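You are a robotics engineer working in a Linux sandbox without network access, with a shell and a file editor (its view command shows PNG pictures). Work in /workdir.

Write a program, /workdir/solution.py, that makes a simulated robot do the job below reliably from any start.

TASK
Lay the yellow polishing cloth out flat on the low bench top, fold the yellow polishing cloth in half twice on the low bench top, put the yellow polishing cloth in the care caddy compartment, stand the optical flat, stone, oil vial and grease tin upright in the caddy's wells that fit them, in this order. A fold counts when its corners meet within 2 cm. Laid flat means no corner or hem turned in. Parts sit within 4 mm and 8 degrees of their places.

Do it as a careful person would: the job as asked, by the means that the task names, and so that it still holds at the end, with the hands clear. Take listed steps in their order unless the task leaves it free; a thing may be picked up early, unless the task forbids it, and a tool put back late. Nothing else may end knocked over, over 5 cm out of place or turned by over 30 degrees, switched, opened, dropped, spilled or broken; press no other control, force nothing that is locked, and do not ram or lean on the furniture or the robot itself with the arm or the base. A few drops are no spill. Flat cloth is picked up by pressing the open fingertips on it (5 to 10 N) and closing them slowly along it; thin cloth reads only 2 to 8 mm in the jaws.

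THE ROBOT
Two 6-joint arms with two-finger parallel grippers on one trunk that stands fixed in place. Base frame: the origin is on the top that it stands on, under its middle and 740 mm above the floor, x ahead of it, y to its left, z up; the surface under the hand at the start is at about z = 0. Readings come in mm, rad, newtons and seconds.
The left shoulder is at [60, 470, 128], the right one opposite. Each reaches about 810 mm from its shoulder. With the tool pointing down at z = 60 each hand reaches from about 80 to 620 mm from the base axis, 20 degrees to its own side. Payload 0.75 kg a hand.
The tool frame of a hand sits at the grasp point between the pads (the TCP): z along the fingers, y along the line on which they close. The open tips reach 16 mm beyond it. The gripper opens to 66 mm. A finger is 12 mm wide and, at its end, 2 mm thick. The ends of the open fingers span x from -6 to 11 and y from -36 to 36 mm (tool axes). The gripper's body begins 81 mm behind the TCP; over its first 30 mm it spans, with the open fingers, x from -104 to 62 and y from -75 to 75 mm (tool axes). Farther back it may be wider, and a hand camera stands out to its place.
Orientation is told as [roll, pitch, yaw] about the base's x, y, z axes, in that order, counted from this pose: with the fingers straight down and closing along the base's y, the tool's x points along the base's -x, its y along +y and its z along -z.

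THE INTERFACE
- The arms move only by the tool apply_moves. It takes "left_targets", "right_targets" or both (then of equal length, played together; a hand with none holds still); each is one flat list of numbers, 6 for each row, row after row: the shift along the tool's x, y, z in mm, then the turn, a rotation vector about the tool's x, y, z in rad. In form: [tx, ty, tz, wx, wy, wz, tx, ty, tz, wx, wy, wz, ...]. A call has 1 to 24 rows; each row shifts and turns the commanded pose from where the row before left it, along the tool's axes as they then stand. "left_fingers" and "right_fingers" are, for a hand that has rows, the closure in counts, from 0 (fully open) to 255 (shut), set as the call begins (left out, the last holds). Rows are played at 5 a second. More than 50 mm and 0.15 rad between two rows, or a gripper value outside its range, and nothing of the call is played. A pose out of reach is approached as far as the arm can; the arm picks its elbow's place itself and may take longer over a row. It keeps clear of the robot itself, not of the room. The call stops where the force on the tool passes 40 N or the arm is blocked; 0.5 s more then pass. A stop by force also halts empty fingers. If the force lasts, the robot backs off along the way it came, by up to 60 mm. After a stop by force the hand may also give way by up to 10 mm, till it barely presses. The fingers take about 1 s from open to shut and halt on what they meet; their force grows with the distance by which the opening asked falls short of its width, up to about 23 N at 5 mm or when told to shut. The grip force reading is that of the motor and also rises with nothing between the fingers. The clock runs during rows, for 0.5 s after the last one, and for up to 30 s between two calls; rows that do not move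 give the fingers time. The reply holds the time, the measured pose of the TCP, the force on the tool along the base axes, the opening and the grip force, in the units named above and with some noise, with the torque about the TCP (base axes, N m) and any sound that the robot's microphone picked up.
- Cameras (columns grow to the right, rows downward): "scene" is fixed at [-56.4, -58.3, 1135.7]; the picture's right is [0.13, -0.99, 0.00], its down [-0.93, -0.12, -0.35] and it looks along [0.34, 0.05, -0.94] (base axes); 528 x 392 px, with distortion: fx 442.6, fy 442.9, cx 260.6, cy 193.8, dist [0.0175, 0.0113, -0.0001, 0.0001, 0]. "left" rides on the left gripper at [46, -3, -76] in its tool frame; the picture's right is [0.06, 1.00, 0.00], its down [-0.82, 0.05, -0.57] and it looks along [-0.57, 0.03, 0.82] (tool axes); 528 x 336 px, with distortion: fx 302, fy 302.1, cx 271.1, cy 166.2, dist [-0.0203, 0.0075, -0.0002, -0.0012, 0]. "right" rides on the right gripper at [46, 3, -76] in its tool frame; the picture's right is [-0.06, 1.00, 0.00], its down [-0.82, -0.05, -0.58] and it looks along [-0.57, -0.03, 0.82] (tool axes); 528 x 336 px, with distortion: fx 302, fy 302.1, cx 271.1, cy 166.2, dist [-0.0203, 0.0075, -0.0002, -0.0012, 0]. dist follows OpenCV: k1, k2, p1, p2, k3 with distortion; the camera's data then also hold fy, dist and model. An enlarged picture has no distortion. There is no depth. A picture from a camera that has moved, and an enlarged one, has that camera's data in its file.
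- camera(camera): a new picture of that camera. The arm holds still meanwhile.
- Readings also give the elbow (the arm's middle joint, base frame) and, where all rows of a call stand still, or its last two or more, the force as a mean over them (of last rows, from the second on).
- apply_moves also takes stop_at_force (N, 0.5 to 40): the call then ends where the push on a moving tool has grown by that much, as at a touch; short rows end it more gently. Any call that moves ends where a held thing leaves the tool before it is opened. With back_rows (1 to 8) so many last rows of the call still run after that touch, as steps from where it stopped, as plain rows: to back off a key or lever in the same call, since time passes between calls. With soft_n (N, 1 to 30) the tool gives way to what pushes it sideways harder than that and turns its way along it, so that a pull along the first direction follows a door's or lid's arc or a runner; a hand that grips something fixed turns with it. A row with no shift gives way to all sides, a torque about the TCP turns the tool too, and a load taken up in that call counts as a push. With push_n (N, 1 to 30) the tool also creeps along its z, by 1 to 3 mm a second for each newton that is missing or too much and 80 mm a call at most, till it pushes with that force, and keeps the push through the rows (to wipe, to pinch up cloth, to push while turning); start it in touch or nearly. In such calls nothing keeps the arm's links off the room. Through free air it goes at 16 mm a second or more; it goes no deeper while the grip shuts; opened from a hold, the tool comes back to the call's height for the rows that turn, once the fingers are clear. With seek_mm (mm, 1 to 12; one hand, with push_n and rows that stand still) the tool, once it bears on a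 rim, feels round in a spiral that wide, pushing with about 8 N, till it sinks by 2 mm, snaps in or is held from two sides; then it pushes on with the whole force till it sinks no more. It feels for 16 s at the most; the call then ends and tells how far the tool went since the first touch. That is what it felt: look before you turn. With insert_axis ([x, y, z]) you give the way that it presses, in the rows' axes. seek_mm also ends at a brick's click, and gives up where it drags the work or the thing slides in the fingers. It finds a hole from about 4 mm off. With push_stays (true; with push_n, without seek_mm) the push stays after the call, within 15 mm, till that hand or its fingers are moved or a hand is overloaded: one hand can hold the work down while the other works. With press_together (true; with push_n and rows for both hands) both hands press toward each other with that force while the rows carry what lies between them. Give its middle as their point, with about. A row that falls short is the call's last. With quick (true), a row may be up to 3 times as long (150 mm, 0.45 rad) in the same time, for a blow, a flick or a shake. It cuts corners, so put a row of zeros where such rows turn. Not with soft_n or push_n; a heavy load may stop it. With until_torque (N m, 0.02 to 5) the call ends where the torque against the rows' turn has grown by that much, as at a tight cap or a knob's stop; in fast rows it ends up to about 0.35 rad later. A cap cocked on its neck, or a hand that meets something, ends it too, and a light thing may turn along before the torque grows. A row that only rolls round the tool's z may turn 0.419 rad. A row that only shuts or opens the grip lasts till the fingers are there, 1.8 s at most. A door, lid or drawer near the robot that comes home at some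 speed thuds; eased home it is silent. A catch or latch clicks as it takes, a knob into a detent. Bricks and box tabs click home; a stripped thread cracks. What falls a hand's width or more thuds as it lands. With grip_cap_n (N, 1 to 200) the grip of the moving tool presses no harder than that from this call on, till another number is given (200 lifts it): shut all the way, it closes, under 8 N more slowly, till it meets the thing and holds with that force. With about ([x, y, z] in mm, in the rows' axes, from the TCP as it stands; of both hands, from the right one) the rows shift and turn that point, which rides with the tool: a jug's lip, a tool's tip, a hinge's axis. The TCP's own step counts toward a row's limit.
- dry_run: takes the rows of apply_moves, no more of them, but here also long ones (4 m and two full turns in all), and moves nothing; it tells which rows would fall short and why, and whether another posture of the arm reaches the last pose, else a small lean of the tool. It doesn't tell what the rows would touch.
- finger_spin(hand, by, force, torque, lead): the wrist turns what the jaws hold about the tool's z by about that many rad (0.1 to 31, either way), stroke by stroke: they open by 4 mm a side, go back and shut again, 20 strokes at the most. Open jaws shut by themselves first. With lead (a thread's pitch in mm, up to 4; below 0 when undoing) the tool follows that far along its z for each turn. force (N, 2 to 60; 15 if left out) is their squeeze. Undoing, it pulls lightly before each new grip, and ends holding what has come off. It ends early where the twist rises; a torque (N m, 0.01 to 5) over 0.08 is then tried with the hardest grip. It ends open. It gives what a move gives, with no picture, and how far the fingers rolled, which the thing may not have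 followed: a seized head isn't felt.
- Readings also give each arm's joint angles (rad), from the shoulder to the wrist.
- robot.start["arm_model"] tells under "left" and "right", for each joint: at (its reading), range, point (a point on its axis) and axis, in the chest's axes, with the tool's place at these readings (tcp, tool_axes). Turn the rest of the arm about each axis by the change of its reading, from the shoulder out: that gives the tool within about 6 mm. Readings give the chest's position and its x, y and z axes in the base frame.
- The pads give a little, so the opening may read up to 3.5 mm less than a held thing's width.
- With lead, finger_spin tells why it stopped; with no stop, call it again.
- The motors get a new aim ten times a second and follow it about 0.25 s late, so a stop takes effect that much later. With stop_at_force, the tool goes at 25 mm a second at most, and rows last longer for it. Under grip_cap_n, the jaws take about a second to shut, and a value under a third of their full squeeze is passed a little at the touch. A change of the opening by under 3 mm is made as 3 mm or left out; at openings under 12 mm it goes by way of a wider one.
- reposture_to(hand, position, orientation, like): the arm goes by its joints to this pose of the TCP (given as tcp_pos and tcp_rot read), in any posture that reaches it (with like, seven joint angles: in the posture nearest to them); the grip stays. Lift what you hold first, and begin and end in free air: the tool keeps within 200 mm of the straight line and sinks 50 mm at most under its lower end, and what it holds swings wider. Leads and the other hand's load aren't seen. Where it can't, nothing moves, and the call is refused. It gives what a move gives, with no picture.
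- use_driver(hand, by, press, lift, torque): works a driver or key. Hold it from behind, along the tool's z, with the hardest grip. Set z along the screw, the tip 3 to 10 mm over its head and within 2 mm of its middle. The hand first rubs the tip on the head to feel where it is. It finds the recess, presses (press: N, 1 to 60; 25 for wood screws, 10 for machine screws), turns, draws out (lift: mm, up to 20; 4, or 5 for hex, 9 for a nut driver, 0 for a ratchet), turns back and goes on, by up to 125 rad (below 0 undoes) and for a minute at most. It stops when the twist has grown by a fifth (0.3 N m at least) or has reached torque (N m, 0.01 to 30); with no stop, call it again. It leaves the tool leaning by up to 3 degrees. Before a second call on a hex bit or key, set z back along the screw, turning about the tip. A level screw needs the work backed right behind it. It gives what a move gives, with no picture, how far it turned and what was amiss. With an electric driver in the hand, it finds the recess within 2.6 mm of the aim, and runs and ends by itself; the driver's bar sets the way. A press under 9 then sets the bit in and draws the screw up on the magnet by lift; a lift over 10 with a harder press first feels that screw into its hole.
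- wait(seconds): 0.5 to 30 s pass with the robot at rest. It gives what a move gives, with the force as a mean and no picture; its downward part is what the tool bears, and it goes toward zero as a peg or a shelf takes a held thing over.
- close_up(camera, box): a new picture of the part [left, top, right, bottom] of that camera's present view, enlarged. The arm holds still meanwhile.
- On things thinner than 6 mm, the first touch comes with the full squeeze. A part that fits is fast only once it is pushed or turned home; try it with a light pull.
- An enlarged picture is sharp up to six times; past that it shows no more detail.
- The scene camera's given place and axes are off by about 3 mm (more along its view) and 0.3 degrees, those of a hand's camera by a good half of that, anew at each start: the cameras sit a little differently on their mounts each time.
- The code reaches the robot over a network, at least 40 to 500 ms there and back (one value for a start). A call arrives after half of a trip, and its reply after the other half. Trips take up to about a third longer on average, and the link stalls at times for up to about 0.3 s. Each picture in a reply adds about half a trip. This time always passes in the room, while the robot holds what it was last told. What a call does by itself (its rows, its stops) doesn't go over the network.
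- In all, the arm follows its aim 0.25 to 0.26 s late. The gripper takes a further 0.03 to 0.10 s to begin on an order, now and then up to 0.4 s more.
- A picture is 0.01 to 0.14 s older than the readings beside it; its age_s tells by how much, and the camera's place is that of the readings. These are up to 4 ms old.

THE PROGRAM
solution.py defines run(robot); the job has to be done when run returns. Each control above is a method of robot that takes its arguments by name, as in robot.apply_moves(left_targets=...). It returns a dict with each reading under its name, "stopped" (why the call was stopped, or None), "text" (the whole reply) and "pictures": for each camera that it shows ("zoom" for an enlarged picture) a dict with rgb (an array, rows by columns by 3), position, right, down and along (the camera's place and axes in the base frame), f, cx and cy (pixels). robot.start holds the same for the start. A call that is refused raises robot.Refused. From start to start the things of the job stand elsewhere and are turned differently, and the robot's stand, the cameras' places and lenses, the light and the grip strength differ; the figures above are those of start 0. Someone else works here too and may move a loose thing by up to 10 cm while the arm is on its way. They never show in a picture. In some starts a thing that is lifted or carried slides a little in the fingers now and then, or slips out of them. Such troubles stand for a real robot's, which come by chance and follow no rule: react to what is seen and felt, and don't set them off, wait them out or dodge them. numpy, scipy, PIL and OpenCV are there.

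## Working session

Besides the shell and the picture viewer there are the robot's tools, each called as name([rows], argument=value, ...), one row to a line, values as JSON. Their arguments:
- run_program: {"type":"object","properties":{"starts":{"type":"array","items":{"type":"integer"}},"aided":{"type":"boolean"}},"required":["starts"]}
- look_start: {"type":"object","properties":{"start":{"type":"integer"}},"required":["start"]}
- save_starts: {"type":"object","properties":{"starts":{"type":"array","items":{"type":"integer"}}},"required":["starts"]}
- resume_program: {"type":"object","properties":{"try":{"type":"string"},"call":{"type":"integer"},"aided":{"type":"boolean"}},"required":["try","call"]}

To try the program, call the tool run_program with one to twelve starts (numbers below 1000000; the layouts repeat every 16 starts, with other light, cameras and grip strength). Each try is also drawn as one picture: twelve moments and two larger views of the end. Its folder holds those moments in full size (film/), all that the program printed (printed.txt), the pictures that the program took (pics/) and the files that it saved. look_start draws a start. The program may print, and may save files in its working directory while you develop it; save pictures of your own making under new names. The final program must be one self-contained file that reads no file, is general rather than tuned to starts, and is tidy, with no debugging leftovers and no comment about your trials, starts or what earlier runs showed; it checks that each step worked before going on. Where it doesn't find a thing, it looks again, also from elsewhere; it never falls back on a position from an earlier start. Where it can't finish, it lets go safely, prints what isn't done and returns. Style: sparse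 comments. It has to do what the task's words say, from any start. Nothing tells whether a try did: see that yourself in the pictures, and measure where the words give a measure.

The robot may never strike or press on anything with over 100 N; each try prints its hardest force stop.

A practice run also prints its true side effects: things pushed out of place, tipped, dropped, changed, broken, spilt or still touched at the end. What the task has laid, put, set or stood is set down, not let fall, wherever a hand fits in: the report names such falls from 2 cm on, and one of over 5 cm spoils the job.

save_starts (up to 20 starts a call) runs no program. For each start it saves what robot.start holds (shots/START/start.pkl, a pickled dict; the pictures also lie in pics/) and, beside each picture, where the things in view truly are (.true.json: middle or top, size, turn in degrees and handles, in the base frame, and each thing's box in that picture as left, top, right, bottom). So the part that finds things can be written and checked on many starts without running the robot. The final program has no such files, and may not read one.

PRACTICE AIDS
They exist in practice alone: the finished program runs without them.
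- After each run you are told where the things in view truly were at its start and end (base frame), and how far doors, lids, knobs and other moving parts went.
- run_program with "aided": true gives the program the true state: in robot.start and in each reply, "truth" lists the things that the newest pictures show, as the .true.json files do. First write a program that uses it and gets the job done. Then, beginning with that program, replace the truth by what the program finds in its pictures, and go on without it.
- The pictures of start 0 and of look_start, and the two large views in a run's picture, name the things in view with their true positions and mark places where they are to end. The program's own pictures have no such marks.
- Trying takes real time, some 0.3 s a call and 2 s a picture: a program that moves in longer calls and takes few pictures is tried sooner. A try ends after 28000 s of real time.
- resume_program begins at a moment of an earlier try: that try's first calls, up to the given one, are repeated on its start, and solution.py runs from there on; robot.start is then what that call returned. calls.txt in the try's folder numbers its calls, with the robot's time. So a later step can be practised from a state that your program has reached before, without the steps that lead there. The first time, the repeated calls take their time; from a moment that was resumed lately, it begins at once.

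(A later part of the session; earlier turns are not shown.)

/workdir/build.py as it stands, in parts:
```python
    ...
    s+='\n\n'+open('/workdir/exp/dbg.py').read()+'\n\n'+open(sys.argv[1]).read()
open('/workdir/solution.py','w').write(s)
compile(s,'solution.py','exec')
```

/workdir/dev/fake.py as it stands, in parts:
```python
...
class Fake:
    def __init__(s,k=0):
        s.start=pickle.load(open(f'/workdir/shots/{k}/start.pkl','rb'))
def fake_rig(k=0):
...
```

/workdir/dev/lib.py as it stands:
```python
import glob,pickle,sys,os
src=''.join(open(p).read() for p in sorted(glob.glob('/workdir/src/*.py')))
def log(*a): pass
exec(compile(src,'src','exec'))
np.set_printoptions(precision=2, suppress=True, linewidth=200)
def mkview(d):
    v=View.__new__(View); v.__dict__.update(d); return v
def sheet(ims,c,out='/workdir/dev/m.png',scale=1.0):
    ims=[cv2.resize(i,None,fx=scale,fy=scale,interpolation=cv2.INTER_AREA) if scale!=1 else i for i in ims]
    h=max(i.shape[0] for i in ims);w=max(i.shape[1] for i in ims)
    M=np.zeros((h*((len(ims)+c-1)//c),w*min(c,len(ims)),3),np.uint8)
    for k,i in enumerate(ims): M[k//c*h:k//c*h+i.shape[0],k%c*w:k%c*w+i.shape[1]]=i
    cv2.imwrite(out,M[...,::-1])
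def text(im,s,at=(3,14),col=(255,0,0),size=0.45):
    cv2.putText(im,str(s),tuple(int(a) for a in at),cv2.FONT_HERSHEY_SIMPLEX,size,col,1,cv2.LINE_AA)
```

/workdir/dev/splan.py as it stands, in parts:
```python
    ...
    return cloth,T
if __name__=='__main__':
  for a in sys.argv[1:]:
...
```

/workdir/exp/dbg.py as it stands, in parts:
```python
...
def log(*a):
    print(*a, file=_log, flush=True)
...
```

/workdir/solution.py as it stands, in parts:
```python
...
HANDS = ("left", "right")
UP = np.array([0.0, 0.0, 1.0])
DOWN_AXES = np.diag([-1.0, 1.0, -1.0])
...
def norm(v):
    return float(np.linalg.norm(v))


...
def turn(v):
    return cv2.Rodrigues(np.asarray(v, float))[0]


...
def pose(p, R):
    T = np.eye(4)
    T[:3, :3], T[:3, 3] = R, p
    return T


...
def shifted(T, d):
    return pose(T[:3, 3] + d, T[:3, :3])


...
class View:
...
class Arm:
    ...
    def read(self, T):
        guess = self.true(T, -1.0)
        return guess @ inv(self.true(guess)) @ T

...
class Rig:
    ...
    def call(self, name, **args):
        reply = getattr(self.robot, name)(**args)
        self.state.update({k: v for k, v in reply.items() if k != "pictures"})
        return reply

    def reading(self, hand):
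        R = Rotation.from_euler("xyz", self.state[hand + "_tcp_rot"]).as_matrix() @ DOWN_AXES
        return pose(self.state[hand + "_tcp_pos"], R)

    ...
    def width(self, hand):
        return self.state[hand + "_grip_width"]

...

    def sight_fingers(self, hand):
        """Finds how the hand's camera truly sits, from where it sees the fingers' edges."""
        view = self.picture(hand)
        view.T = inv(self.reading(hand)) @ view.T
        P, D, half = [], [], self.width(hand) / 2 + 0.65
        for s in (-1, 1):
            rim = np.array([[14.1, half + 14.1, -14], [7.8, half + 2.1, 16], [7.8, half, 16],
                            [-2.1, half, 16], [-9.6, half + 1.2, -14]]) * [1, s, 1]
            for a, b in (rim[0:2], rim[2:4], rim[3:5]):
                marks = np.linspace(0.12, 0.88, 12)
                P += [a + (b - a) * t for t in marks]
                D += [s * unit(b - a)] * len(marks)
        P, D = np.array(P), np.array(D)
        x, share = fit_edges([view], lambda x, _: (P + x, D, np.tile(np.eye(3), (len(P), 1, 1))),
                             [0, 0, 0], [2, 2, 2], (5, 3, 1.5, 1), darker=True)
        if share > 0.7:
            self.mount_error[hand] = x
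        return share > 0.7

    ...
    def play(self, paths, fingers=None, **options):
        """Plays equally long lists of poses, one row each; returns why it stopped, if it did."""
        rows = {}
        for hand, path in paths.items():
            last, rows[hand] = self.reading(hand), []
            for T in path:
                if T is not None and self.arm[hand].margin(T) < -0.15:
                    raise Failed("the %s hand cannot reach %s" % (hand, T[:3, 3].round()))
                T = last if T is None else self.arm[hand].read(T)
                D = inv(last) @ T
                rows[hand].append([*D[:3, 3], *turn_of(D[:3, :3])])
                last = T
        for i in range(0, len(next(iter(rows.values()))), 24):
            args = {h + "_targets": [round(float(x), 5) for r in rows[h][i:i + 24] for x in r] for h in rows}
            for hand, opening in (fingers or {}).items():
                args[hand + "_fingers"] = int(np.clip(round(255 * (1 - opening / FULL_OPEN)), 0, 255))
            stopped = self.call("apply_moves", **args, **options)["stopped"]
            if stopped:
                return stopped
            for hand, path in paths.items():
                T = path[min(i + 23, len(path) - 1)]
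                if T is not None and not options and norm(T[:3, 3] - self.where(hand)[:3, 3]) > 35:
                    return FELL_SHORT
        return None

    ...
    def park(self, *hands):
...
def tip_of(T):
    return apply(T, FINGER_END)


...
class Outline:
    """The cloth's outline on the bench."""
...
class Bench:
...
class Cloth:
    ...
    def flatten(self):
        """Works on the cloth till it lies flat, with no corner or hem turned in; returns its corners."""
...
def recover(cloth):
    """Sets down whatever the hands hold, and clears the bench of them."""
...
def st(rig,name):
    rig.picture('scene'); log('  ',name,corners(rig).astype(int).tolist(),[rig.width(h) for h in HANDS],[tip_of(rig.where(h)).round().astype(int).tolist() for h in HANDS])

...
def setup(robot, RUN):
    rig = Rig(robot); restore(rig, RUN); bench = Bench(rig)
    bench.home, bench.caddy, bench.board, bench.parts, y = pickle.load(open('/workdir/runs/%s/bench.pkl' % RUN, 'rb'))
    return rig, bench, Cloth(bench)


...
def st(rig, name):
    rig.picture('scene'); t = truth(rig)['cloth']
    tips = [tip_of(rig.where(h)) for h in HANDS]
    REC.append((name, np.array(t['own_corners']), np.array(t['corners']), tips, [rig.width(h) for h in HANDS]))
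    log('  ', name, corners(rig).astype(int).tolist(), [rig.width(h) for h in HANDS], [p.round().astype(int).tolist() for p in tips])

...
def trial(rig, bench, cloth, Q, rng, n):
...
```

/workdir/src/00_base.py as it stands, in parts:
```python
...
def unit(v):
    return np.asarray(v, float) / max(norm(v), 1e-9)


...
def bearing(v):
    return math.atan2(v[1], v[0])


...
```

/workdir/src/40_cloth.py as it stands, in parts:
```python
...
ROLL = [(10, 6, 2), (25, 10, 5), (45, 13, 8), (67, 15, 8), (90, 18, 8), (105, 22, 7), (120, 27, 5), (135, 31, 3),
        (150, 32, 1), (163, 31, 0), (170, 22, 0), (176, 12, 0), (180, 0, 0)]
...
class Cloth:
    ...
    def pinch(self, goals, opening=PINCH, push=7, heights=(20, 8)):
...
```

```bash
mkdir -p /tmp/dry && cd /tmp/dry && rm -f * && cat > /workdir/dev/dry.py <<'E'
import sys,pickle,glob
exec(compile(open('/workdir/solution.py').read(),'solution.py','exec'))
def mkview(d):
    v=View.__new__(View); v.__dict__.update(d); return v
class Robot:
    class Refused(Exception): pass
    def __init__(s,k):
        s.start=pickle.load(open(f'/workdir/shots/{k}/start.pkl','rb')); s.st={k:v for k,v in s.start.items() if k!='pictures'}; s.st['text']=''; s.st['stopped']=None
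    def T(s,h): return pose(s.st[h+'_tcp_pos'],Rotation.from_euler('xyz',s.st[h+'_tcp_rot']).as_matrix()@DOWN_AXES)
    def put(s,h,T):
        s.st[h+'_tcp_pos']=T[:3,3].tolist(); s.st[h+'_tcp_rot']=Rotation.from_matrix(T[:3,:3]@DOWN_AXES).as_euler('xyz').tolist()
    def apply_moves(s,**a):
        n=0
        for h in HANDS:
            if h+'_targets' in a:
                T=s.T(h); rows=np.reshape(a[h+'_targets'],(-1,6)); n=len(rows); assert 1<=n<=24
                for r in rows:
                    assert norm(r[:3])<=50 and norm(r[3:])<=0.15,(r,)
                    T=T@pose(r[:3],turn(r[3:]))
                if 'push_n' in a: T=shifted(T,-UP*tip_of(T)[2])
                s.put(h,T)
                if h+'_fingers' in a: s.st[h+'_grip_width']=max(2.7,66*(1-a[h+'_fingers']/255))
        s.st['time_s']+=0.2*n+0.9
        return dict(s.st)
    def reposture_to(s,hand,position,orientation,like=None):
        s.st[hand+'_tcp_pos']=position; s.st[hand+'_tcp_rot']=orientation; return dict(s.st)
    def camera(s,camera): return {**s.st,'pictures':s.start['pictures']}
def dry(k,run,files):
    robot=Robot(k); rig=Rig(robot); bench=Bench(rig)
    bench.home,bench.caddy,bench.board,bench.parts,y=pickle.load(open('/workdir/runs/%s/bench.pkl'%run,'rb'))
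    cloth=Cloth(bench); files=list(files)
    def load(f):
        d,white,tr=pickle.load(open('/workdir/runs/%s.pkl'%f,'rb'))[:3]; robot.st['truth']=list(tr.values()); rig.state['truth']=robot.st['truth']; return mkview(d)
    cur=[load(files[0])]
    def look(z=2.0):
        rig.park(); cur[0]=load(files.pop(0) if len(files)>1 else files[0]); cloth.outline=Outline(cur[0],z); return cloth.outline
    cloth.look=look; rig.zoom=lambda P: cur[0]; bench.find_caddy=lambda *a: bench.caddy
    return rig,bench,cloth
E
cat > t.py <<'E'
exec(open('/workdir/dev/dry.py').read())
for seed in range(3):
    rig,bench,cloth=dry(5,'063_start5',['069_start5/c00','069_start5/c01','067_start5/c1','067_start5/c4','069_start5/c00','069_start5/c01','067_start5/c1','067_start5/c9','063_start12/c11','063_start0/c04','063_start0/c04','063_start0/c04','063_start0/c04','069_start5/f0'])
    cloth.drawn=1
    Q=cloth.flatten(); 
    while True:
        try: print(trial(rig,bench,cloth,Q,np.random.default_rng(seed),0)); break
        except Failed as e: print('F',e); break
    recover(cloth)
E
python3 t.py; grep -v "^   [ab] v\|area\|^c[0-9]" log.txt | cut -c1-150 | head -70
```

```text
True
True
True
   quad [313.4 308.6 311.1 317. ] [ 4.4 16.2  2.2  9.9] [ 2.5 -1. ]
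 comb 1
   quad [314.4 308.5 311.9 316. ] [ 3.4 16.7  0.5  9.6] [-1.7  2.6]
 turn over 1
  pinch [('left', array([-1.3,  2.1,  0. ]), 2.7), ('right', array([-1.6, -1.9,  0. ]), 2.7)]
   hung [[478, 103, 5], [462, -189, 1], [166, -211, 1], [176, 102, 1]] [2.7, 2.7] [[185, 97, 204], [185, -187, 204]]
   laid [[478, 103, 5], [462, -189, 1], [166, -211, 1], [176, 102, 1]] [2.7, 2.7] [[430, 97, 13], [430, -187, 13]]
   quad [185.1 316.  185.6 312.7] [15.2  0.7  0.8  6.1] 0
   quad [186.8 317.  184.3 313.7] [12.1  0.5  0.5  4.7] [75.5 78.1]
 pair 5.6 [ 246.8 -210.6] [256.3  85.4] 313 True
  plan (array([0., 0.]), array([0., 0.]), np.float64(-1.0), np.float64(2.0)) 0.0
  pinch [('left', array([-1.2,  2.2,  0. ]), 2.7), ('right', array([-1.5, -2. ,  0. ]), 2.7)]
   gap 285 285
   gap 285 285
   gap 285 285
   down [[252, 88, 2], [246, -215, 17], [300, -222, 3], [312, 89, 6]] [2.7, 2.7] [[230, 98, 22], [230, -187, 22]]
   quad [313.4 308.6 311.1 317. ] [ 4.4 16.2  2.2  9.9] [ 2.5 -1. ]
 comb 1
   quad [314.4 308.5 311.9 316. ] [ 3.4 16.7  0.5  9.6] [-1.7  2.6]
 turn over 1
  pinch [('left', array([-1.3,  2.1,  0. ]), 2.7), ('right', array([-1.6, -1.9,  0. ]), 2.7)]
   hung [[478, 103, 5], [462, -189, 1], [166, -211, 1], [176, 102, 1]] [2.7, 2.7] [[185, 97, 204], [185, -187, 205]]
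   laid [[478, 103, 5], [462, -189, 1], [166, -211, 1], [176, 102, 1]] [2.7, 2.7] [[430, 97, 13], [430, -187, 13]]
   quad [185.1 316.  185.6 312.7] [15.2  0.7  0.8  6.1] 0
   quad [311.9 315.3 317.4 314.6] [7.3 2.5 6.8 2.7] [-2.9 -2.2]
 FOLD 0 spare [5.2 0.2]
   flat [[174, 106, 2], [176, -203, 14], [485, -210, 2], [488, 103, 1]] [35.9764705882353, 66.0] [[203, 719, 234], [203, -719, 234]]
  pinch [('left', array([-1.5,  2. ,  0. ]), 2.7), ('right', array([-1.8, -1.8,  0. ]), 2.7)]
   hung [[174, 106, 2], [176, -203, 14], [485, -210, 2], [488, 103, 1]] [2.7, 2.7] [[479, 98, 172], [479, -188, 172]]
   laid [[174, 106, 2], [176, -203, 14], [485, -210, 2], [488, 103, 1]] [2.7, 2.7] [[234, 98, 13], [234, -188, 13]]
   left [[174, 106, 2], [176, -203, 14], [485, -210, 2], [488, 103, 1]] [35.9764705882353, 2.7] [[203, 719, 234], [234, -188, 13]]
 ROLL a 2 443.4
 ROLL b 1 443.4
f0 [[544, -193, 5], [544, 113, 3], [234, 127, 3], [230, -184, 3]] sides [306.  310.3 311.  314.1] 0.99 top 11.0
   free [[544, -193, 5], [544, 113, 3], [234, 127, 3], [230, -184, 3]] [2.7, 25.882352941176475] [[203, 719, 234], [203, -719, 234]]
 FOLDED 0 445.5
  pinch [('right', array([-1. , -2.3,  0. ]), 2.7)]
   shut [[183, 116, 3], [170, -194, 1], [487, -202, 1], [495, 110, 2]] [2.7, 2.7] [[203, 719, 234], [181, -187, 26]]
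   over [[183, 116, 3], [170, -194, 1], [487, -202, 1], [495, 110, 2]] [2.7, 2.7] [[203, 719, 234], [393, -445, 65]]
g0 [[183, 116, 3], [170, -194, 1], [487, -202, 1], [495, 110, 2]] sides [310.3 317.1 312.1 312.1] 1.0 top 8.0
 STOWED 0 445.0 inside -456.42907085096306
   quad [313.4 308.6 311.1 317. ] [ 4.4 16.2  2.2  9.9] [ 2.5 -1. ]
 comb 1
   quad [314.4 308.5 311.9 316. ] [ 3.4 16.7  0.5  9.6] [-1.7  2.6]
 turn over 1
  pinch [('left', array([-1.3,  2.1,  0. ]), 2.7), ('right', array([-1.6, -1.9,  0. ]), 2.7)]
   hung [[478, 103, 5], [462, -189, 1], [166, -211, 1], [176, 102, 1]] [2.7, 2.7] [[185, 97, 204], [185, -187, 204]]
   laid [[478, 103, 5], [462, -189, 1], [166, -211, 1], [176, 102, 1]] [2.7, 2.7] [[430, 97, 13], [430, -187, 13]]
   quad [185.1 316.  185.6 312.7] [15.2  0.7  0.8  6.1] 0
   quad [186.8 317.  184.3 313.7] [12.1  0.5  0.5  4.7] [75.5 78.1]
 pair 5.6 [ 246.8 -210.6] [256.3  85.4] 313 True
  plan (array([0., 0.]), array([0., 0.]), np.float64(-1.0), np.float64(2.0)) 0.0
  pinch [('left', array([-1.2,  2.2,  0. ]), 2.7), ('right', array([-1.5, -2. ,  0. ]), 2.7)]
   gap 285 285
   gap 285 285
   gap 285 285
   down [[252, 88, 2], [246, -215, 17], [300, -222, 3], [312, 89, 6]] [2.7, 2.7] [[230, 98, 22], [230, -187, 22]]
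   quad [313.4 308.6 311.1 317. ] [ 4.4 16.2  2.2  9.9] [ 2.5 -1. ]
 comb 1
   quad [314.4 308.5 311.9 316. ] [ 3.4 16.7  0.5  9.6] [-1.7  2.6]
 turn over 1
  pinch [('left', array([-1.3,  2.1,  0. ]), 2.7), ('right', array([-1.6, -1.9,  0. ]), 2.7)]
   hung [[478, 103, 5], [462, -189, 1], [166, -211, 1], [176, 102, 1]] [2.7, 2.7] [[185, 97, 204], [185, -187, 205]]
   laid [[478, 103, 5], [462, -189, 1], [166, -211, 1], [176, 102, 1]] [2.7, 2.7] [[430, 97, 13], [430, -187, 13]]
   quad [185.1 316.  185.6 312.7] [15.2  0.7  0.8  6.1] 0
   quad [311.9 315.3 317.4 314.6] [7.3 2.5 6.8 2.7] [-2.9 -2.2]
 FOLD 0 spare [4.6 5.6]
   flat [[174, 106, 2], [176, -203, 14], [485, -210, 2], [488, 103, 1]] [35.9764705882353, 66.0] [[203, 719, 234], [203, -719, 234]]
  pinch [('left', array([-1.5,  2. ,  0. ]), 2.7), ('right', array([-1.8, -1.7,  0. ]), 2.7)]
   hung [[174, 106, 2], [176, -203, 14], [485, -210, 2], [488, 103, 1]] [2.7, 2.7] [[479, 98, 172], [479, -188, 172]]
```

run_program(starts=[0,1,2,4,6,7,8,9,10,12,13,15], aided=true)

```text
start 0: the program ran to its end; ended at 1518 s after 830 calls; force stops 0; side effects: none; picture: runs/070_start0/film.png
truly, at the start (base frame, mm): yellow polishing cloth middle [420.0, 336.0, 20.0], its own corners [[476.0, 338.0, 1.0], [420.0, 444.0, 16.0], [404.0, 343.0, 84.0], [357.0, 239.0, 1.0]], 24% lying open; low bench top top [230.0, -200.0, 0.0], turned 90.0 degrees; care caddy compartment top [417.0, -125.0, 5.0], turned 161.0 degrees; wooden care caddy middle [405.0, -158.0, 11.0], turned 161.0 degrees; round optical flat middle [302.0, 496.0, 34.0], turned -50.0 degrees; red deburring stone middle [232.0, 338.0, 35.0], turned 44.0 degrees; small oil vial middle [245.0, 252.0, 54.0], turned 174.0 degrees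; small grease tin middle [267.0, 402.0, 36.0], turned 88.0 degrees; grey care kit board middle [266.0, 375.0, 9.0], turned 88.0 degrees
truly, at the end (base frame, mm): yellow polishing cloth middle [288.0, 51.0, 4.0], its own corners [[343.0, 135.0, 9.0], [344.0, 134.0, 1.0], [370.0, 123.0, 4.0], [358.0, 131.0, 4.0]], 27% lying open; low bench top top [230.0, -200.0, 0.0], turned 90.0 degrees; care caddy compartment top [417.0, -415.0, 5.0], turned 160.0 degrees; wooden care caddy middle [405.0, -448.0, 11.0], turned 160.0 degrees; round optical flat middle [302.0, 496.0, 34.0], turned -50.0 degrees; red deburring stone middle [232.0, 338.0, 35.0], turned 44.0 degrees; small oil vial middle [245.0, 252.0, 54.0], turned 174.0 degrees; small grease tin middle [267.0, 402.0, 36.0], turned 88.0 degrees; grey care kit board middle [266.0, 375.0, 9.0], turned 88.0 degrees

start 1: the program ran to its end; ended at 1543 s after 713 calls; force stops 0; side effects: none; picture: runs/070_start1/film.png
truly, at the start (base frame, mm): yellow polishing cloth middle [495.0, 391.0, 22.0], its own corners [[538.0, 412.0, 1.0], [456.0, 480.0, 1.0], [553.0, 392.0, 1.0], [508.0, 238.0, 1.0]], 21% lying open; low bench top top [230.0, -200.0, 0.0], turned 90.0 degrees; care caddy compartment top [440.0, -223.0, 5.0], turned 6.0 degrees; wooden care caddy middle [436.0, -189.0, 11.0], turned 6.0 degrees; round optical flat middle [223.0, 482.0, 34.0], turned -4.0 degrees; red deburring stone middle [230.0, 322.0, 35.0], turned -124.0 degrees; small oil vial middle [331.0, 261.0, 14.0], turned -89.0 degrees; small grease tin middle [342.0, 400.0, 18.0], turned -89.0 degrees; grey care kit board middle [256.0, 375.0, 9.0], turned 89.0 degrees
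truly, at the end (base frame, mm): yellow polishing cloth middle [279.0, 36.0, 5.0], its own corners [[343.0, 122.0, 2.0], [353.0, 107.0, 6.0], [366.0, 103.0, 5.0], [340.0, 115.0, 1.0]], 27% lying open; low bench top top [230.0, -200.0, 0.0], turned 90.0 degrees; care caddy compartment top [413.0, -476.0, 5.0], turned 6.0 degrees; wooden care caddy middle [409.0, -442.0, 11.0], turned 6.0 degrees; round optical flat middle [223.0, 482.0, 34.0], turned -4.0 degrees; red deburring stone middle [230.0, 322.0, 35.0], turned -124.0 degrees; small oil vial middle [331.0, 261.0, 14.0], turned -89.0 degrees; small grease tin middle [342.0, 400.0, 18.0], turned -89.0 degrees; grey care kit board middle [256.0, 375.0, 9.0], turned 89.0 degrees

start 2: the program ran to its end; ended at 1666 s after 878 calls; force stops 0; side effects: none; picture: runs/070_start2/film.png
truly, at the start (base frame, mm): yellow polishing cloth middle [489.0, 368.0, 22.0], its own corners [[537.0, 363.0, 1.0], [501.0, 458.0, 1.0], [549.0, 340.0, 11.0], [413.0, 237.0, 1.0]], 22% lying open; low bench top top [230.0, -200.0, 0.0], turned 90.0 degrees; care caddy compartment top [429.0, -220.0, 5.0], turned 142.0 degrees; wooden care caddy middle [408.0, -248.0, 11.0], turned 142.0 degrees; round optical flat middle [235.0, 467.0, 34.0], turned -59.0 degrees; red deburring stone middle [230.0, 386.0, 35.0], turned 106.0 degrees; small oil vial middle [335.0, 214.0, 14.0], turned -165.0 degrees; small grease tin middle [298.0, 402.0, 36.0], turned 79.0 degrees; grey care kit board middle [265.0, 370.0, 9.0], turned 100.0 degrees
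truly, at the end (base frame, mm): yellow polishing cloth middle [289.0, -46.0, 3.0], its own corners [[447.0, -199.0, 4.0], [436.0, 101.0, 19.0], [184.0, 109.0, 1.0], [133.0, -197.0, 2.0]], 91% lying open; low bench top top [230.0, -200.0, 0.0], turned 90.0 degrees; care caddy compartment top [429.0, -487.0, 5.0], turned 142.0 degrees; wooden care caddy middle [408.0, -514.0, 11.0], turned 142.0 degrees; round optical flat middle [235.0, 467.0, 34.0], turned -59.0 degrees; red deburring stone middle [230.0, 386.0, 35.0], turned 106.0 degrees; small oil vial middle [335.0, 214.0, 14.0], turned -165.0 degrees; small grease tin middle [298.0, 402.0, 36.0], turned 79.0 degrees; grey care kit board middle [265.0, 370.0, 9.0], turned 100.0 degrees

start 4: the program ran to its end; ended at 1681 s after 832 calls; force stops 0; side effects: none; picture: runs/070_start4/film.png
truly, at the start (base frame, mm): yellow polishing cloth middle [447.0, 386.0, 19.0], its own corners [[493.0, 380.0, 1.0], [451.0, 470.0, 1.0], [510.0, 340.0, 1.0], [386.0, 249.0, 1.0]], 22% lying open; low bench top top [180.0, -150.0, 0.0], turned 90.0 degrees; care caddy compartment top [344.0, -243.0, 5.0], turned -13.0 degrees; wooden care caddy middle [352.0, -209.0, 11.0], turned -13.0 degrees; round optical flat middle [231.0, 529.0, 22.0], turned -2.0 degrees; red deburring stone middle [124.0, 329.0, 17.0], turned 177.0 degrees; small oil vial middle [206.0, 187.0, 14.0], turned 173.0 degrees; small grease tin middle [226.0, 366.0, 36.0], turned 158.0 degrees; grey care kit board middle [194.0, 357.0, 9.0], turned 81.0 degrees
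truly, at the end (base frame, mm): yellow polishing cloth middle [363.0, -48.0, 2.0], its own corners [[213.0, -208.0, 6.0], [203.0, 104.0, 1.0], [513.0, 111.0, 1.0], [517.0, -187.0, 1.0]], 97% lying open; low bench top top [180.0, -150.0, 0.0], turned 90.0 degrees; care caddy compartment top [375.0, -551.0, 5.0], turned -13.0 degrees; wooden care caddy middle [382.0, -517.0, 11.0], turned -13.0 degrees; round optical flat middle [231.0, 529.0, 22.0], turned -2.0 degrees; red deburring stone middle [124.0, 329.0, 17.0], turned 177.0 degrees; small oil vial middle [206.0, 187.0, 14.0], turned 173.0 degrees; small grease tin middle [226.0, 366.0, 36.0], turned 158.0 degrees; grey care kit board middle [194.0, 357.0, 9.0], turned 81.0 degrees
FAILED the left hand cannot reach [515.  19. 299.]

start 6: the program ran to its end; ended at 1760 s after 866 calls; force stops 0; side effects: none; picture: runs/070_start6/film.png
truly, at the start (base frame, mm): yellow polishing cloth middle [459.0, 325.0, 19.0], its own corners [[507.0, 325.0, 1.0], [454.0, 419.0, 1.0], [518.0, 327.0, 14.0], [424.0, 189.0, 1.0]], 21% lying open; low bench top top [230.0, -200.0, 0.0], turned 90.0 degrees; care caddy compartment top [388.0, -300.0, 5.0], turned -84.0 degrees; wooden care caddy middle [423.0, -296.0, 11.0], turned -84.0 degrees; round optical flat middle [293.0, 235.0, 34.0], turned 90.0 degrees; red deburring stone middle [229.0, 221.0, 35.0], turned -28.0 degrees; small oil vial middle [217.0, 145.0, 14.0], turned -70.0 degrees; small grease tin middle [269.0, 310.0, 36.0], turned 144.0 degrees; grey care kit board middle [251.0, 276.0, 9.0], turned 110.0 degrees
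truly, at the end (base frame, mm): yellow polishing cloth middle [396.0, -71.0, 20.0], its own corners [[362.0, -112.0, 5.0], [429.0, -18.0, 5.0], [432.0, -103.0, 1.0], [267.0, -71.0, 1.0]], 25% lying open; low bench top top [230.0, -200.0, 0.0], turned 90.0 degrees; care caddy compartment top [374.0, -523.0, 5.0], turned -83.0 degrees; wooden care caddy middle [409.0, -519.0, 11.0], turned -83.0 degrees; round optical flat middle [293.0, 235.0, 34.0], turned 90.0 degrees; red deburring stone middle [229.0, 221.0, 35.0], turned -28.0 degrees; small oil vial middle [217.0, 145.0, 14.0], turned -70.0 degrees; small grease tin middle [269.0, 310.0, 36.0], turned 144.0 degrees

start 7: the program ran to its end; ended at 1684 s after 859 calls; force stops 0; side effects: none; picture: runs/070_start7/film.png
truly, at the start (base frame, mm): yellow polishing cloth middle [481.0, 404.0, 17.0], its own corners [[524.0, 398.0, 1.0], [473.0, 495.0, 1.0], [560.0, 425.0, 12.0], [405.0, 276.0, 1.0]], 22% lying open; low bench top top [230.0, -150.0, 0.0], turned 90.0 degrees; care caddy compartment top [348.0, -211.0, 5.0], turned -69.0 degrees; wooden care caddy middle [381.0, -198.0, 11.0], turned -69.0 degrees; round optical flat middle [273.0, 523.0, 34.0], turned 160.0 degrees; red deburring stone middle [248.0, 340.0, 29.0], turned 69.0 degrees; small oil vial middle [398.0, 316.0, 14.0], turned -96.0 degrees; small grease tin middle [389.0, 512.0, 18.0], turned 95.0 degrees; grey care kit board middle [304.0, 427.0, 9.0], turned 89.0 degrees
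truly, at the end (base frame, mm): yellow polishing cloth middle [482.0, -37.0, 7.0], its own corners [[527.0, -258.0, 16.0], [362.0, -32.0, 1.0], [520.0, 166.0, 3.0], [443.0, 18.0, 2.0]], 41% lying open; low bench top top [230.0, -150.0, 0.0], turned 90.0 degrees; care caddy compartment top [347.0, -443.0, 5.0], turned -68.0 degrees; wooden care caddy middle [380.0, -430.0, 11.0], turned -68.0 degrees; round optical flat middle [273.0, 523.0, 34.0], turned 160.0 degrees; red deburring stone middle [248.0, 340.0, 29.0], turned 69.0 degrees; small oil vial middle [397.0, 312.0, 14.0], turned -96.0 degrees; small grease tin middle [389.0, 512.0, 18.0], turned 95.0 degrees; grey care kit board middle [304.0, 427.0, 9.0], turned 89.0 degrees

start 8: the program ran to its end; ended at 1673 s after 878 calls; force stops 0; side effects: none; picture: runs/070_start8/film.png
truly, at the start (base frame, mm): yellow polishing cloth middle [527.0, 373.0, 22.0], its own corners [[572.0, 365.0, 1.0], [553.0, 469.0, 1.0], [581.0, 357.0, 1.0], [474.0, 273.0, 1.0]], 21% lying open; low bench top top [230.0, -200.0, 0.0], turned 90.0 degrees; care caddy compartment top [439.0, -254.0, 5.0], turned 20.0 degrees; wooden care caddy middle [427.0, -221.0, 11.0], turned 20.0 degrees; round optical flat middle [241.0, 474.0, 34.0], turned 18.0 degrees; red deburring stone middle [242.0, 312.0, 35.0], turned 78.0 degrees; small oil vial middle [303.0, 415.0, 54.0], turned 60.0 degrees; small grease tin middle [247.0, 367.0, 36.0], turned 119.0 degrees; grey care kit board middle [249.0, 346.0, 9.0], turned 78.0 degrees
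truly, at the end (base frame, mm): yellow polishing cloth middle [351.0, -44.0, 1.0], its own corners [[508.0, 115.0, 4.0], [198.0, 111.0, 12.0], [196.0, -203.0, 2.0], [508.0, -199.0, 3.0]], 100% lying open; low bench top top [230.0, -200.0, 0.0], turned 90.0 degrees; care caddy compartment top [423.0, -499.0, 5.0], turned 20.0 degrees; wooden care caddy middle [411.0, -466.0, 11.0], turned 20.0 degrees; round optical flat middle [241.0, 474.0, 34.0], turned 18.0 degrees; red deburring stone middle [242.0, 312.0, 35.0], turned 78.0 degrees; small oil vial middle [303.0, 415.0, 54.0], turned 60.0 degrees; small grease tin middle [247.0, 367.0, 36.0], turned 119.0 degrees

start 9: the program ran to its end; ended at 1702 s after 812 calls; force stops 0; side effects: none; picture: runs/070_start9/film.png
truly, at the start (base frame, mm): yellow polishing cloth middle [509.0, 318.0, 18.0], its own corners [[553.0, 319.0, 1.0], [501.0, 398.0, 1.0], [573.0, 329.0, 5.0], [446.0, 218.0, 1.0]], 22% lying open; low bench top top [230.0, -200.0, 0.0], turned 90.0 degrees; care caddy compartment top [442.0, -281.0, 5.0], turned -8.0 degrees; wooden care caddy middle [447.0, -246.0, 11.0], turned -8.0 degrees; round optical flat middle [258.0, 430.0, 34.0], turned 174.0 degrees; red deburring stone middle [308.0, 295.0, 9.0], turned 164.0 degrees; small oil vial middle [202.0, 218.0, 54.0], turned 142.0 degrees; small grease tin middle [173.0, 361.0, 18.0], turned -105.0 degrees; grey care kit board middle [241.0, 320.0, 9.0], turned 74.0 degrees
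truly, at the end (base frame, mm): yellow polishing cloth middle [252.0, -51.0, 4.0], its own corners [[296.0, 110.0, 6.0], [337.0, 72.0, 2.0], [285.0, -212.0, 1.0], [291.0, -204.0, 10.0]], 48% lying open; low bench top top [230.0, -200.0, 0.0], turned 90.0 degrees; care caddy compartment top [404.0, -514.0, 5.0], turned -8.0 degrees; wooden care caddy middle [409.0, -479.0, 11.0], turned -8.0 degrees; round optical flat middle [258.0, 430.0, 34.0], turned 174.0 degrees; red deburring stone middle [308.0, 295.0, 9.0], turned 164.0 degrees; small oil vial middle [202.0, 218.0, 54.0], turned 142.0 degrees; small grease tin middle [173.0, 361.0, 18.0], turned -105.0 degrees

start 10: the program ran to its end; ended at 1679 s after 905 calls; force stops 0; side effects: none; picture: runs/070_start10/film.png
truly, at the start (base frame, mm): yellow polishing cloth middle [547.0, 367.0, 21.0], its own corners [[584.0, 370.0, 1.0], [526.0, 456.0, 1.0], [608.0, 385.0, 8.0], [496.0, 216.0, 1.0]], 21% lying open; low bench top top [230.0, -200.0, 0.0], turned 90.0 degrees; care caddy compartment top [353.0, -81.0, 5.0], turned -148.0 degrees; wooden care caddy middle [372.0, -111.0, 11.0], turned -148.0 degrees; round optical flat middle [296.0, 234.0, 34.0], turned 40.0 degrees; red deburring stone middle [199.0, 304.0, 9.0], turned -63.0 degrees; small oil vial middle [297.0, 400.0, 54.0], turned 77.0 degrees; small grease tin middle [234.0, 376.0, 36.0], turned 35.0 degrees; grey care kit board middle [272.0, 359.0, 9.0], turned 91.0 degrees
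truly, at the end (base frame, mm): yellow polishing cloth middle [211.0, -39.0, 7.0], its own corners [[329.0, -18.0, 4.0], [192.0, 158.0, 7.0], [361.0, -39.0, 1.0], [143.0, -248.0, 19.0]], 47% lying open; low bench top top [230.0, -200.0, 0.0], turned 90.0 degrees; care caddy compartment top [359.0, -452.0, 5.0], turned -147.0 degrees; wooden care caddy middle [379.0, -481.0, 11.0], turned -147.0 degrees; round optical flat middle [296.0, 234.0, 34.0], turned 40.0 degrees; red deburring stone middle [199.0, 304.0, 9.0], turned -63.0 degrees; small oil vial middle [297.0, 400.0, 54.0], turned 77.0 degrees; small grease tin middle [234.0, 376.0, 36.0], turned 35.0 degrees; grey care kit board middle [272.0, 359.0, 9.0], turned 91.0 degrees

start 12: the program ran to its end; ended at 1675 s after 875 calls; force stops 0; side effects: none; picture: runs/070_start12/film.png
truly, at the start (base frame, mm): yellow polishing cloth middle [537.0, 314.0, 21.0], its own corners [[583.0, 315.0, 1.0], [539.0, 408.0, 1.0], [586.0, 314.0, 78.0], [463.0, 174.0, 1.0]], 22% lying open; low bench top top [280.0, -200.0, 0.0], turned 90.0 degrees; care caddy compartment top [452.0, -345.0, 5.0], turned 11.0 degrees; wooden care caddy middle [445.0, -310.0, 11.0], turned 11.0 degrees; round optical flat middle [390.0, 338.0, 22.0], turned -69.0 degrees; red deburring stone middle [284.0, 301.0, 35.0], turned 160.0 degrees; small oil vial middle [398.0, 271.0, 14.0], turned -76.0 degrees; small grease tin middle [293.0, 377.0, 36.0], turned 104.0 degrees; grey care kit board middle [300.0, 350.0, 9.0], turned 104.0 degrees
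truly, at the end (base frame, mm): yellow polishing cloth middle [467.0, -42.0, 9.0], its own corners [[547.0, -241.0, 7.0], [355.0, -43.0, 9.0], [549.0, 162.0, 1.0], [355.0, -41.0, 1.0]], 45% lying open; low bench top top [280.0, -200.0, 0.0], turned 90.0 degrees; care caddy compartment top [416.0, -488.0, 5.0], turned 11.0 degrees; wooden care caddy middle [410.0, -453.0, 11.0], turned 11.0 degrees; round optical flat middle [390.0, 338.0, 22.0], turned -69.0 degrees; red deburring stone middle [284.0, 301.0, 35.0], turned 160.0 degrees; small oil vial middle [398.0, 271.0, 14.0], turned -76.0 degrees; small grease tin middle [293.0, 377.0, 36.0], turned 104.0 degrees

start 13: the program ran to its end; ended at 1712 s after 954 calls; force stops 0; side effects: none; picture: runs/070_start13/film.png
truly, at the start (base frame, mm): yellow polishing cloth middle [487.0, 368.0, 18.0], its own corners [[530.0, 388.0, 1.0], [440.0, 444.0, 1.0], [528.0, 427.0, 6.0], [465.0, 230.0, 1.0]], 22% lying open; low bench top top [230.0, -200.0, 0.0], turned 90.0 degrees; care caddy compartment top [374.0, -143.0, 5.0], turned -127.0 degrees; wooden care caddy middle [402.0, -163.0, 11.0], turned -127.0 degrees; round optical flat middle [306.0, 417.0, 22.0], turned 101.0 degrees; red deburring stone middle [194.0, 228.0, 9.0], turned 41.0 degrees; small oil vial middle [338.0, 328.0, 14.0], turned -78.0 degrees; small grease tin middle [213.0, 377.0, 36.0], turned 155.0 degrees; grey care kit board middle [253.0, 295.0, 9.0], turned 101.0 degrees
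truly, at the end (base frame, mm): yellow polishing cloth middle [267.0, -68.0, 5.0], its own corners [[177.0, -269.0, 1.0], [407.0, -85.0, 20.0], [223.0, 150.0, 9.0], [369.0, -60.0, 14.0]], 54% lying open; low bench top top [230.0, -200.0, 0.0], turned 90.0 degrees; care caddy compartment top [372.0, -501.0, 5.0], turned -126.0 degrees; wooden care caddy middle [400.0, -522.0, 11.0], turned -126.0 degrees; round optical flat middle [306.0, 417.0, 22.0], turned 101.0 degrees; red deburring stone middle [194.0, 228.0, 9.0], turned 41.0 degrees; small oil vial middle [338.0, 328.0, 14.0], turned -78.0 degrees; small grease tin middle [213.0, 377.0, 36.0], turned 155.0 degrees

start 15: the program ran to its end; ended at 1666 s after 820 calls; force stops 0; side effects: none; picture: runs/070_start15/film.png
truly, at the start (base frame, mm): yellow polishing cloth middle [471.0, 363.0, 21.0], its own corners [[527.0, 377.0, 1.0], [456.0, 460.0, 1.0], [549.0, 370.0, 1.0], [431.0, 242.0, 1.0]], 22% lying open; low bench top top [230.0, -150.0, 0.0], turned 90.0 degrees; care caddy compartment top [361.0, -55.0, 5.0], turned -134.0 degrees; wooden care caddy middle [386.0, -79.0, 11.0], turned -134.0 degrees; round optical flat middle [224.0, 499.0, 34.0], turned 51.0 degrees; red deburring stone middle [260.0, 285.0, 35.0], turned 176.0 degrees; small oil vial middle [327.0, 460.0, 14.0], turned 82.0 degrees; small grease tin middle [313.0, 383.0, 18.0], turned -98.0 degrees; grey care kit board middle [230.0, 388.0, 9.0], turned 86.0 degrees
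truly, at the end (base frame, mm): yellow polishing cloth middle [329.0, -57.0, 3.0], its own corners [[485.0, -215.0, 2.0], [191.0, -195.0, 1.0], [212.0, 96.0, 1.0], [428.0, 35.0, 2.0]], 88% lying open; low bench top top [230.0, -150.0, 0.0], turned 90.0 degrees; care caddy compartment top [356.0, -446.0, 5.0], turned -133.0 degrees; wooden care caddy middle [381.0, -470.0, 11.0], turned -133.0 degrees; round optical flat middle [224.0, 499.0, 34.0], turned 51.0 degrees; red deburring stone middle [260.0, 285.0, 35.0], turned 176.0 degrees; small oil vial middle [327.0, 460.0, 14.0], turned 82.0 degrees; small grease tin middle [313.0, 383.0, 18.0], turned -98.0 degrees; grey care kit board middle [230.0, 388.0, 9.0], turned 86.0 degrees
FAILED the left hand cannot reach [556.  36. 332.]
```

```bash
cd /workdir; cat > dev/steps.sh <<'E'
#!/bin/bash
for d in $(ls -d /workdir/runs/$1_start* | sort -V); do echo -n "${d##*start}: "; grep -v area $d/log.txt | awk '/^c[0-9][0-9] \[/{printf "%s ", $(NF-2)} /^ pair.*True/{printf "S "} /^ lift/{printf "L"} /caught/{printf "c%s ", $2} /hand over/{printf "H "} /pinch.* 0\.0\)/{printf "p0 "} /STOP/{printf "STOP "} /^ smooth/{printf "sm "} /^ comb/{printf "comb%s ", $2} /^ turn over/{printf "TURN%s ", $3} /tauten/{printf "t "} /^ FOLD /{printf "FOLD "} /^ ROLL/{printf "v%s=%s ", $3, $4} /^ FOLDED/{printf "[%s] ", $3} /^ STOWED/{printf "stow=%s/%d ", $3, $5} /^FAILED/{printf "FAILED "}'; echo; done
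E
chmod +x dev/steps.sh; dev/steps.sh 070
```

```text
0: 0.24 Lc1.8 H c1.8 0.56 S 0.96 sm 0.99 FOLD v0=17.7 v1=21.3 [22.0] stow=21.1/17 0.26 Lc1.8 H c2.0 0.44 S 0.83 S 0.98 sm 0.99 t 0.99 t 1.0 FOLD v1=29.4 v2=25.2 [25.2] 0.27 Lc1.8 H c1.8 0.52 S 0.8 S 0.98 FOLD v2=34.8 v1=25.6 [25.6] 0.27 Lc1.8 H c1.8 0.59 S 0.98 FOLD v2=30.6 v1=29.5 [29.5] 
1: 0.21 Lc1.8 0.46 S 0.92 S 0.95 S 0.96 sm 0.99 t 1.0 FOLD v2=25.3 v1=20.6 [20.9] stow=14.2/17 0.25 Lc0.0 c0.0 c2.4 H c4.2 H c1.8 0.28 S 0.29 Lc1.8 H 0.25 Lc1.4 0.29 S 0.75 S 0.95 comb1 0.96 t 0.98 t 0.99 FOLD v1=34.8 v2=29.2 [29.8] 
2: 0.22 Lc1.9 H c1.9 0.55 S 0.95 sm 0.99 FOLD v1=27.3 v2=29.5 [29.5] stow=21.4/10 0.26 Lc2.6 H c3.0 H c2.2 0.28 Lc3.7 H c3.0 H c3.0 0.31 S 0.35 S 0.43 Lc3.0 H c1.5 0.4 Lc1.9 0.44 S 0.45 Lc2.2 0.48 S 0.52 S STOP 0.52 S 0.5 S 0.61 S 0.89 sm 0.92 comb1 0.93 S 0.94 sm 0.96 S 0.95 sm 0.98 S 0.9 sm 0.91 
4: 0.22 Lc1.8 0.33 Lc1.8 H c1.8 0.47 S 0.94 sm 0.97 t 1.0 FOLD v1=30.0 v2=29.2 [29.2] stow=35.4/-3 0.25 Lc4.6 H c2.2 H c1.6 0.26 Lc2.2 H c1.6 0.46 S 0.98 comb3 0.98 t 0.99 FOLD v0=24.2 v2=22.2 [22.2] 0.28 S FAILED 0.2 S p0 0.24 Lc1.7 H c1.4 0.5 S 0.47 Lc1.8 0.51 S 0.78 S 0.91 S 0.9 S 0.97 
6: 0.21 Lc2.3 0.35 S STOP 0.23 Lc1.7 H c2.0 0.46 Lc0.0 c0.0 c0.0 c0.0 c1.7 0.53 S 0.94 sm 0.97 comb2 0.97 t 0.99 FOLD v0=19.9 v2=24.2 [24.2] stow=24.4/14 0.26 Lc2.9 H c2.3 H c7.8 0.33 Lc3.2 H c2.6 H c2.0 0.52 S 0.7 Lc1.4 0.41 Lp0 0.42 Lc1.7 H c1.7 0.39 Lc2.0 0.37 Lc1.7 H c2.0 H c0.0 c0.0 c0.0 0.25 
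7: 0.22 Lc1.8 0.46 Lc2.1 H c1.3 0.55 S 0.93 sm 0.97 comb1 0.98 TURN1 0.55 0.56 S 1.0 t 1.0 FOLD v0=32.0 v2=29.2 [29.2] stow=27.1/2 0.27 Lc1.8 H c1.8 0.54 S 0.93 sm 0.92 S 0.91 sm 0.93 S 0.9 sm 0.9 comb0 0.9 TURN0 0.57 0.57 S 0.97 sm 0.99 FOLD v0=22.7 v1=44.6 [44.6] 0.27 Lc2.6 H c3.9 H c1.8 H c2.3 0.33 Lc1.3 0.32 Lc2.1 0.41 
8: 0.21 Lc0.0 c1.8 H c1.4 0.49 S 0.51 S 0.79 S 0.98 t 1.0 FOLD v2=29.1 v1=31.8 [31.4] stow=28.5/6 0.25 Lc0.7 c2.8 H c2.4 H c1.8 0.37 S 0.49 S 0.9 S 1.0 comb1 0.99 t 1.0 TURN1 0.61 0.62 S 1.0 FOLD v0=54.0 v2=56.9 [56.0] 0.28 Lc1.8 H c1.8 0.48 S 0.77 S 0.96 sm 0.97 S 0.92 S 0.98 comb3 1.0 t 0.99 t 1.0 
9: 0.22 Lc6.2 H c1.8 0.45 S 0.97 sm 0.98 t 1.0 t 1.0 t 1.0 FOLD v0=29.7 v2=27.7 [26.9] stow=26.1/19 0.25 Lc2.3 H c2.1 H c2.8 H c1.6 0.47 Lc2.1 H c1.6 0.33 Lc4.4 H c1.6 0.39 Lc1.6 H c0.0 c1.6 0.56 S 0.86 S 0.88 sm 0.96 comb3 0.97 TURN3 0.5 0.5 S 0.47 S 0.5 S 0.5 S 0.51 S 0.48 
10: 0.21 Lc1.8 H c2.0 0.43 Lc2.0 H c6.0 0.55 S 0.97 sm 1.0 t 1.0 FOLD v0=38.9 v2=32.5 [32.5] stow=35.0/4 0.27 Lc2.8 H c0.0 c3.5 H c7.2 H c2.5 0.34 S 0.48 S 0.36 Lc1.8 H c2.8 0.5 Lc1.8 H c1.8 0.49 S 0.64 S 0.97 sm 0.98 S 0.95 sm 0.98 t 0.98 FOLD v1=36.4 v0=36.1 [35.4] 0.27 Lc1.8 H c0.0 c1.8 0.46 Lc2.0 0.47 
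12: 0.22 Lc0.0 c1.7 H c1.7 0.43 Lc1.3 H c1.7 0.59 S 0.84 S 0.98 comb2 0.98 TURN2 0.61 0.61 LSTOP 0.22 Lc1.5 0.62 S 0.9 S 0.95 sm 0.96 comb1 0.95 TURN1 0.54 0.56 S 0.67 S STOP 0.64 S 1.0 t 1.0 FOLD v2=65.8 v0=66.1 [66.1] stow=65.9/-4 0.27 Lc1.9 H c0.0 c1.5 0.52 S 0.5 S 0.54 S 0.35 Lc1.7 H c1.5 0.41 Lc1.7 H c1.7 0.45 
13: 0.22 Lc1.9 H c7.0 0.51 S 0.62 S 0.93 sm 0.93 comb3 0.93 TURN3 0.59 0.59 S 0.97 sm 0.99 FOLD v0=20.0 v1=55.0 [55.0] stow=47.4/-3 0.27 Lc1.8 H c1.2 0.49 Lc1.9 0.5 S 0.5 S 0.67 S 0.91 S 0.97 comb0 0.98 TURN0 0.57 0.58 S 0.99 comb3 1.0 FOLD v0=59.3 v2=65.1 [65.1] 0.29 S p0 0.3 Lc2.0 H c0.0 c0.0 c1.8 0.38 Lc0.0 c1.8 H c1.8 0.39 Lc2.2 0.44 Lc1.8 0.54 
15: 0.22 Lc1.1 H c1.8 0.48 S 0.9 S 1.0 t 1.0 FOLD v2=27.8 v0=15.0 [15.0] stow=14.2/10 0.26 L0.27 Lp0 0.27 Lc2.0 H c1.8 0.57 S 0.79 S p0 0.79 S 0.93 sm 0.95 comb3 0.95 TURN3 0.61 0.62 S 0.89 sm 0.89 S 0.99 sm 1.0 comb3 1.0 FOLD v1=53.2 v0=55.9 [55.9] 0.28 S FAILED 0.17 Lc1.8 0.54 S 0.71 S 0.71 S 0.95 S 0.88 
```

```bash
cd /workdir/dev; cat > fa.py <<'E'
from lib import *
np.set_printoptions(precision=0,suppress=True,linewidth=220)
def folds(pat):
    for f in sorted(glob.glob('../runs/%s_start*/rec*.pkl'%pat),key=lambda s:(int(s.split('start')[1].split('/')[0]),s)):
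        rec,R=pickle.load(open(f,'rb')); S={r[0]:r for r in R}
        flat=S['flat'][1]; o=np.argsort([bearing(c[:2]-flat[:,:2].mean(0)) for c in flat])   # near right, far right, far left, near left
        o=o[[3,2,1,0]]  # L1 L2 L3 L4
        rec['name']=f.split('start')[1].replace('/rec','.').replace('.pkl',''); rec['dir']=f.rsplit('/',1)[0]; rec['n']=int(f[-5])
        rec['C']={k:v[1][o] for k,v in S.items()}; rec['tips']={k:v[3] for k,v in S.items()}; rec['out']={k:v[2] for k,v in S.items()}
        yield rec
def sp(C): return max(norm(a[:2]-b[:2]) for a in C for b in C)
f=lambda a:'('+','.join('%4d'%round(x) for x in a)+')'
if __name__=='__main__':
  for r in folds(sys.argv[1]):
    C=r['C']; F=C['flat']; H=C['hung']; S=C['left']; A=r['tips']['left'][1]; B=r['tips']['laid'][0]
    u=unit((F[0]+F[1]-F[2]-F[3])[:2]); e=((F[1]+F[2]-F[0]-F[3])[:2]/2)@u
    print('%-5s'%r['name'],'z',f(F[:,2]),'gap',f(r['gaps'][[3,2,1,0]]),'e %3d'%e,'spare',f(r['spare']),'hungz',f(H[:,2]),'len',f([S[0,0]-B[0],S[1,0]-B[0],S[2,0]-A[0],S[3,0]-A[0]]),'dy',f([S[0,1]-B[1],S[1,1]-B[1],S[2,1]-A[1],S[3,1]-A[1]]),'z',f(S[:,2]))
E
python3 fa.py 070
```

```text
0.0   z (   1,   1,   1,   1) gap (   2,   5,   5,   1) e   2 spare (   3,   4) hungz (  49,  55,  43,  43) len ( 145, 146, 141, 137) dy (  17,  18, -13, -16) z (   1,   3,   2,   1)
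0.1   z (   2,   4,   1,   2) gap (   0,   2,   1,   1) e   0 spare (   6,  -1) hungz (  43,  46,  41,  41) len ( 141, 146, 142, 135) dy (  15,  15, -15, -16) z (   4,   8,   1,   1)
0.2   z (   5,   6,   3,   2) gap (   3,   1,   1,   1) e   3 spare (   3,   4) hungz (  50,  51,  40,  39) len ( 139, 145, 142, 137) dy (  17,  17, -17, -18) z (   1,  10,   6,   1)
0.3   z (   2,   7,  12,   4) gap (   2,   4,   1,   3) e  -5 spare (   4,   3) hungz (  51,  53,  46,  43) len ( 142, 144, 136, 129) dy (  14,  12, -15, -16) z (   1,   9,   9,   1)
1.0   z (   1,   2,   1,   3) gap (   3,   1,   5,   1) e   3 spare (   4,   3) hungz (  54,  51,  41,  41) len ( 134, 139, 138, 131) dy (   3,   5, -20, -27) z (   3,   6,   4,   1)
1.1   z (   3,   1,   1,   1) gap (   2,   2,   3,   1) e   3 spare (   3,   5) hungz (  48,  49,  44,  39) len ( 133, 139, 137, 130) dy (   0,   6, -23, -29) z (   1,   2,   1,   1)
2.0   z (   1,   1,   1,   1) gap (   2,   2,   3,   2) e   0 spare (   4,   1) hungz (  53,  50,  41,  43) len ( 135, 141, 140, 134) dy (  12,  15, -15, -17) z (   1,   3,   6,   5)
4.0   z (   1,   9,   8,   4) gap (   1,   1,   1,   1) e   1 spare (   6,   3) hungz (  47,  51,  45,  43) len ( 140, 142, 141, 134) dy (  13,  12, -16, -18) z (   1,  10,  10,   1)
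4.1   z (   4,   1,   1,   1) gap (   5,   4,   0,   2) e   0 spare (   6,   1) hungz (  41,  62,  43,  45) len ( 123, 123, 143, 137) dy (  17,  22,  -6,  -9) z (   1,   2,   1,   1)
6.0   z (   5,   1,   1,   1) gap (   2,   8,   5,   2) e   0 spare (   5,  -1) hungz (  52,  58,  44,  43) len ( 139, 147, 141, 133) dy (  17,  13, -10, -12) z (   8,   6,   3,   1)
7.0   z (   1,  10,   9,   9) gap (   2,   2,   0,   5) e  -3 spare (   2,   1) hungz (  43,  49,  41,  40) len ( 136, 139, 135, 134) dy (  17,  15, -16, -13) z (   1,  14,  13,   1)
7.1   z (   3,   2,   9,   6) gap (   2,   3,   4,   7) e   0 spare (   3,   2) hungz (  45,  49,  45,  43) len ( 120, 138, 137, 133) dy (   1,  17, -12, -15) z (   1,   1,  14,   1)
8.0   z (   1,   1,   1,   1) gap (   2,   2,   1,   1) e   0 spare (   2,   0) hungz (  45,  46,  36,  38) len ( 139, 141, 142, 136) dy (  21,  21, -10, -14) z (   1,   2,   2,   1)
8.1   z (   5,   3,   1,  14) gap (   2,   3,   3,   8) e  -5 spare (   5,   3) hungz (  48,  49,  63,  50) len ( 134, 142, 124, 122) dy (  18,   6, -21,   6) z (   1,   4,   5,   1)
9.0   z (   1,   9,   1,   1) gap (   0,   1,   2,   1) e   2 spare (   5,  -2) hungz (  51,  54,  42,  42) len ( 125, 141, 145, 139) dy (  23,  17, -11,  -8) z (   1,  10,   3,   1)
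10.0  z (   1,   1,   1,   1) gap (   1,   2,   2,   1) e   0 spare (   5,   5) hungz (  53,  55,  39,  38) len ( 141, 147, 139, 130) dy (   9,   7, -20, -20) z (   2,   2,   1,   1)
10.1  z (   1,   2,   1,   8) gap (   3,   1,   4,   2) e   3 spare (   3,   1) hungz (  48,  49,  40,  39) len ( 138, 147, 138, 132) dy (   6,   9, -18, -20) z (   5,   9,   3,   1)
12.0  z (   7,   7,   3,  11) gap (   3,   2,   5,   4) e  -1 spare (   3,   5) hungz (  49,  50,  62,  28) len ( 142, 145, 122, 153) dy (  21,   3, -19,  -5) z (   1,  10,   5,   1)
13.0  z (   1,   1,   1,   1) gap (   0,   3,   2,   9) e  -6 spare (   2,  -1) hungz (  47,  47,  38,  40) len ( 124, 145, 144, 137) dy (  -4,  11, -14, -14) z (   1,  16,   3,   1)
13.1  z (  12,   1,   6,   5) gap (   8,   2,   2,   2) e   6 spare (   4,   1) hungz (  51,  49,  40,  37) len (  78,  91, 142, 139) dy (  12,  34,  14,   6) z (   1,   3,  11,   1)
15.0  z (   1,   1,   3,   1) gap (   5,   1,   1,   1) e   3 spare (   5,   6) hungz (  50,  48,  40,  40) len ( 142, 149, 144, 136) dy (  -5,   2, -25, -30) z (   1,   2,   4,   1)
15.1  z (   1,  10,   1,   2) gap (  12,   3,   4,   1) e  15 spare (   6,  -2) hungz (  53,  50,  40,  40) len ( 127, 149, 141, 133) dy ( -16,   2, -26, -31) z (   3,   9,   2,   2)
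```

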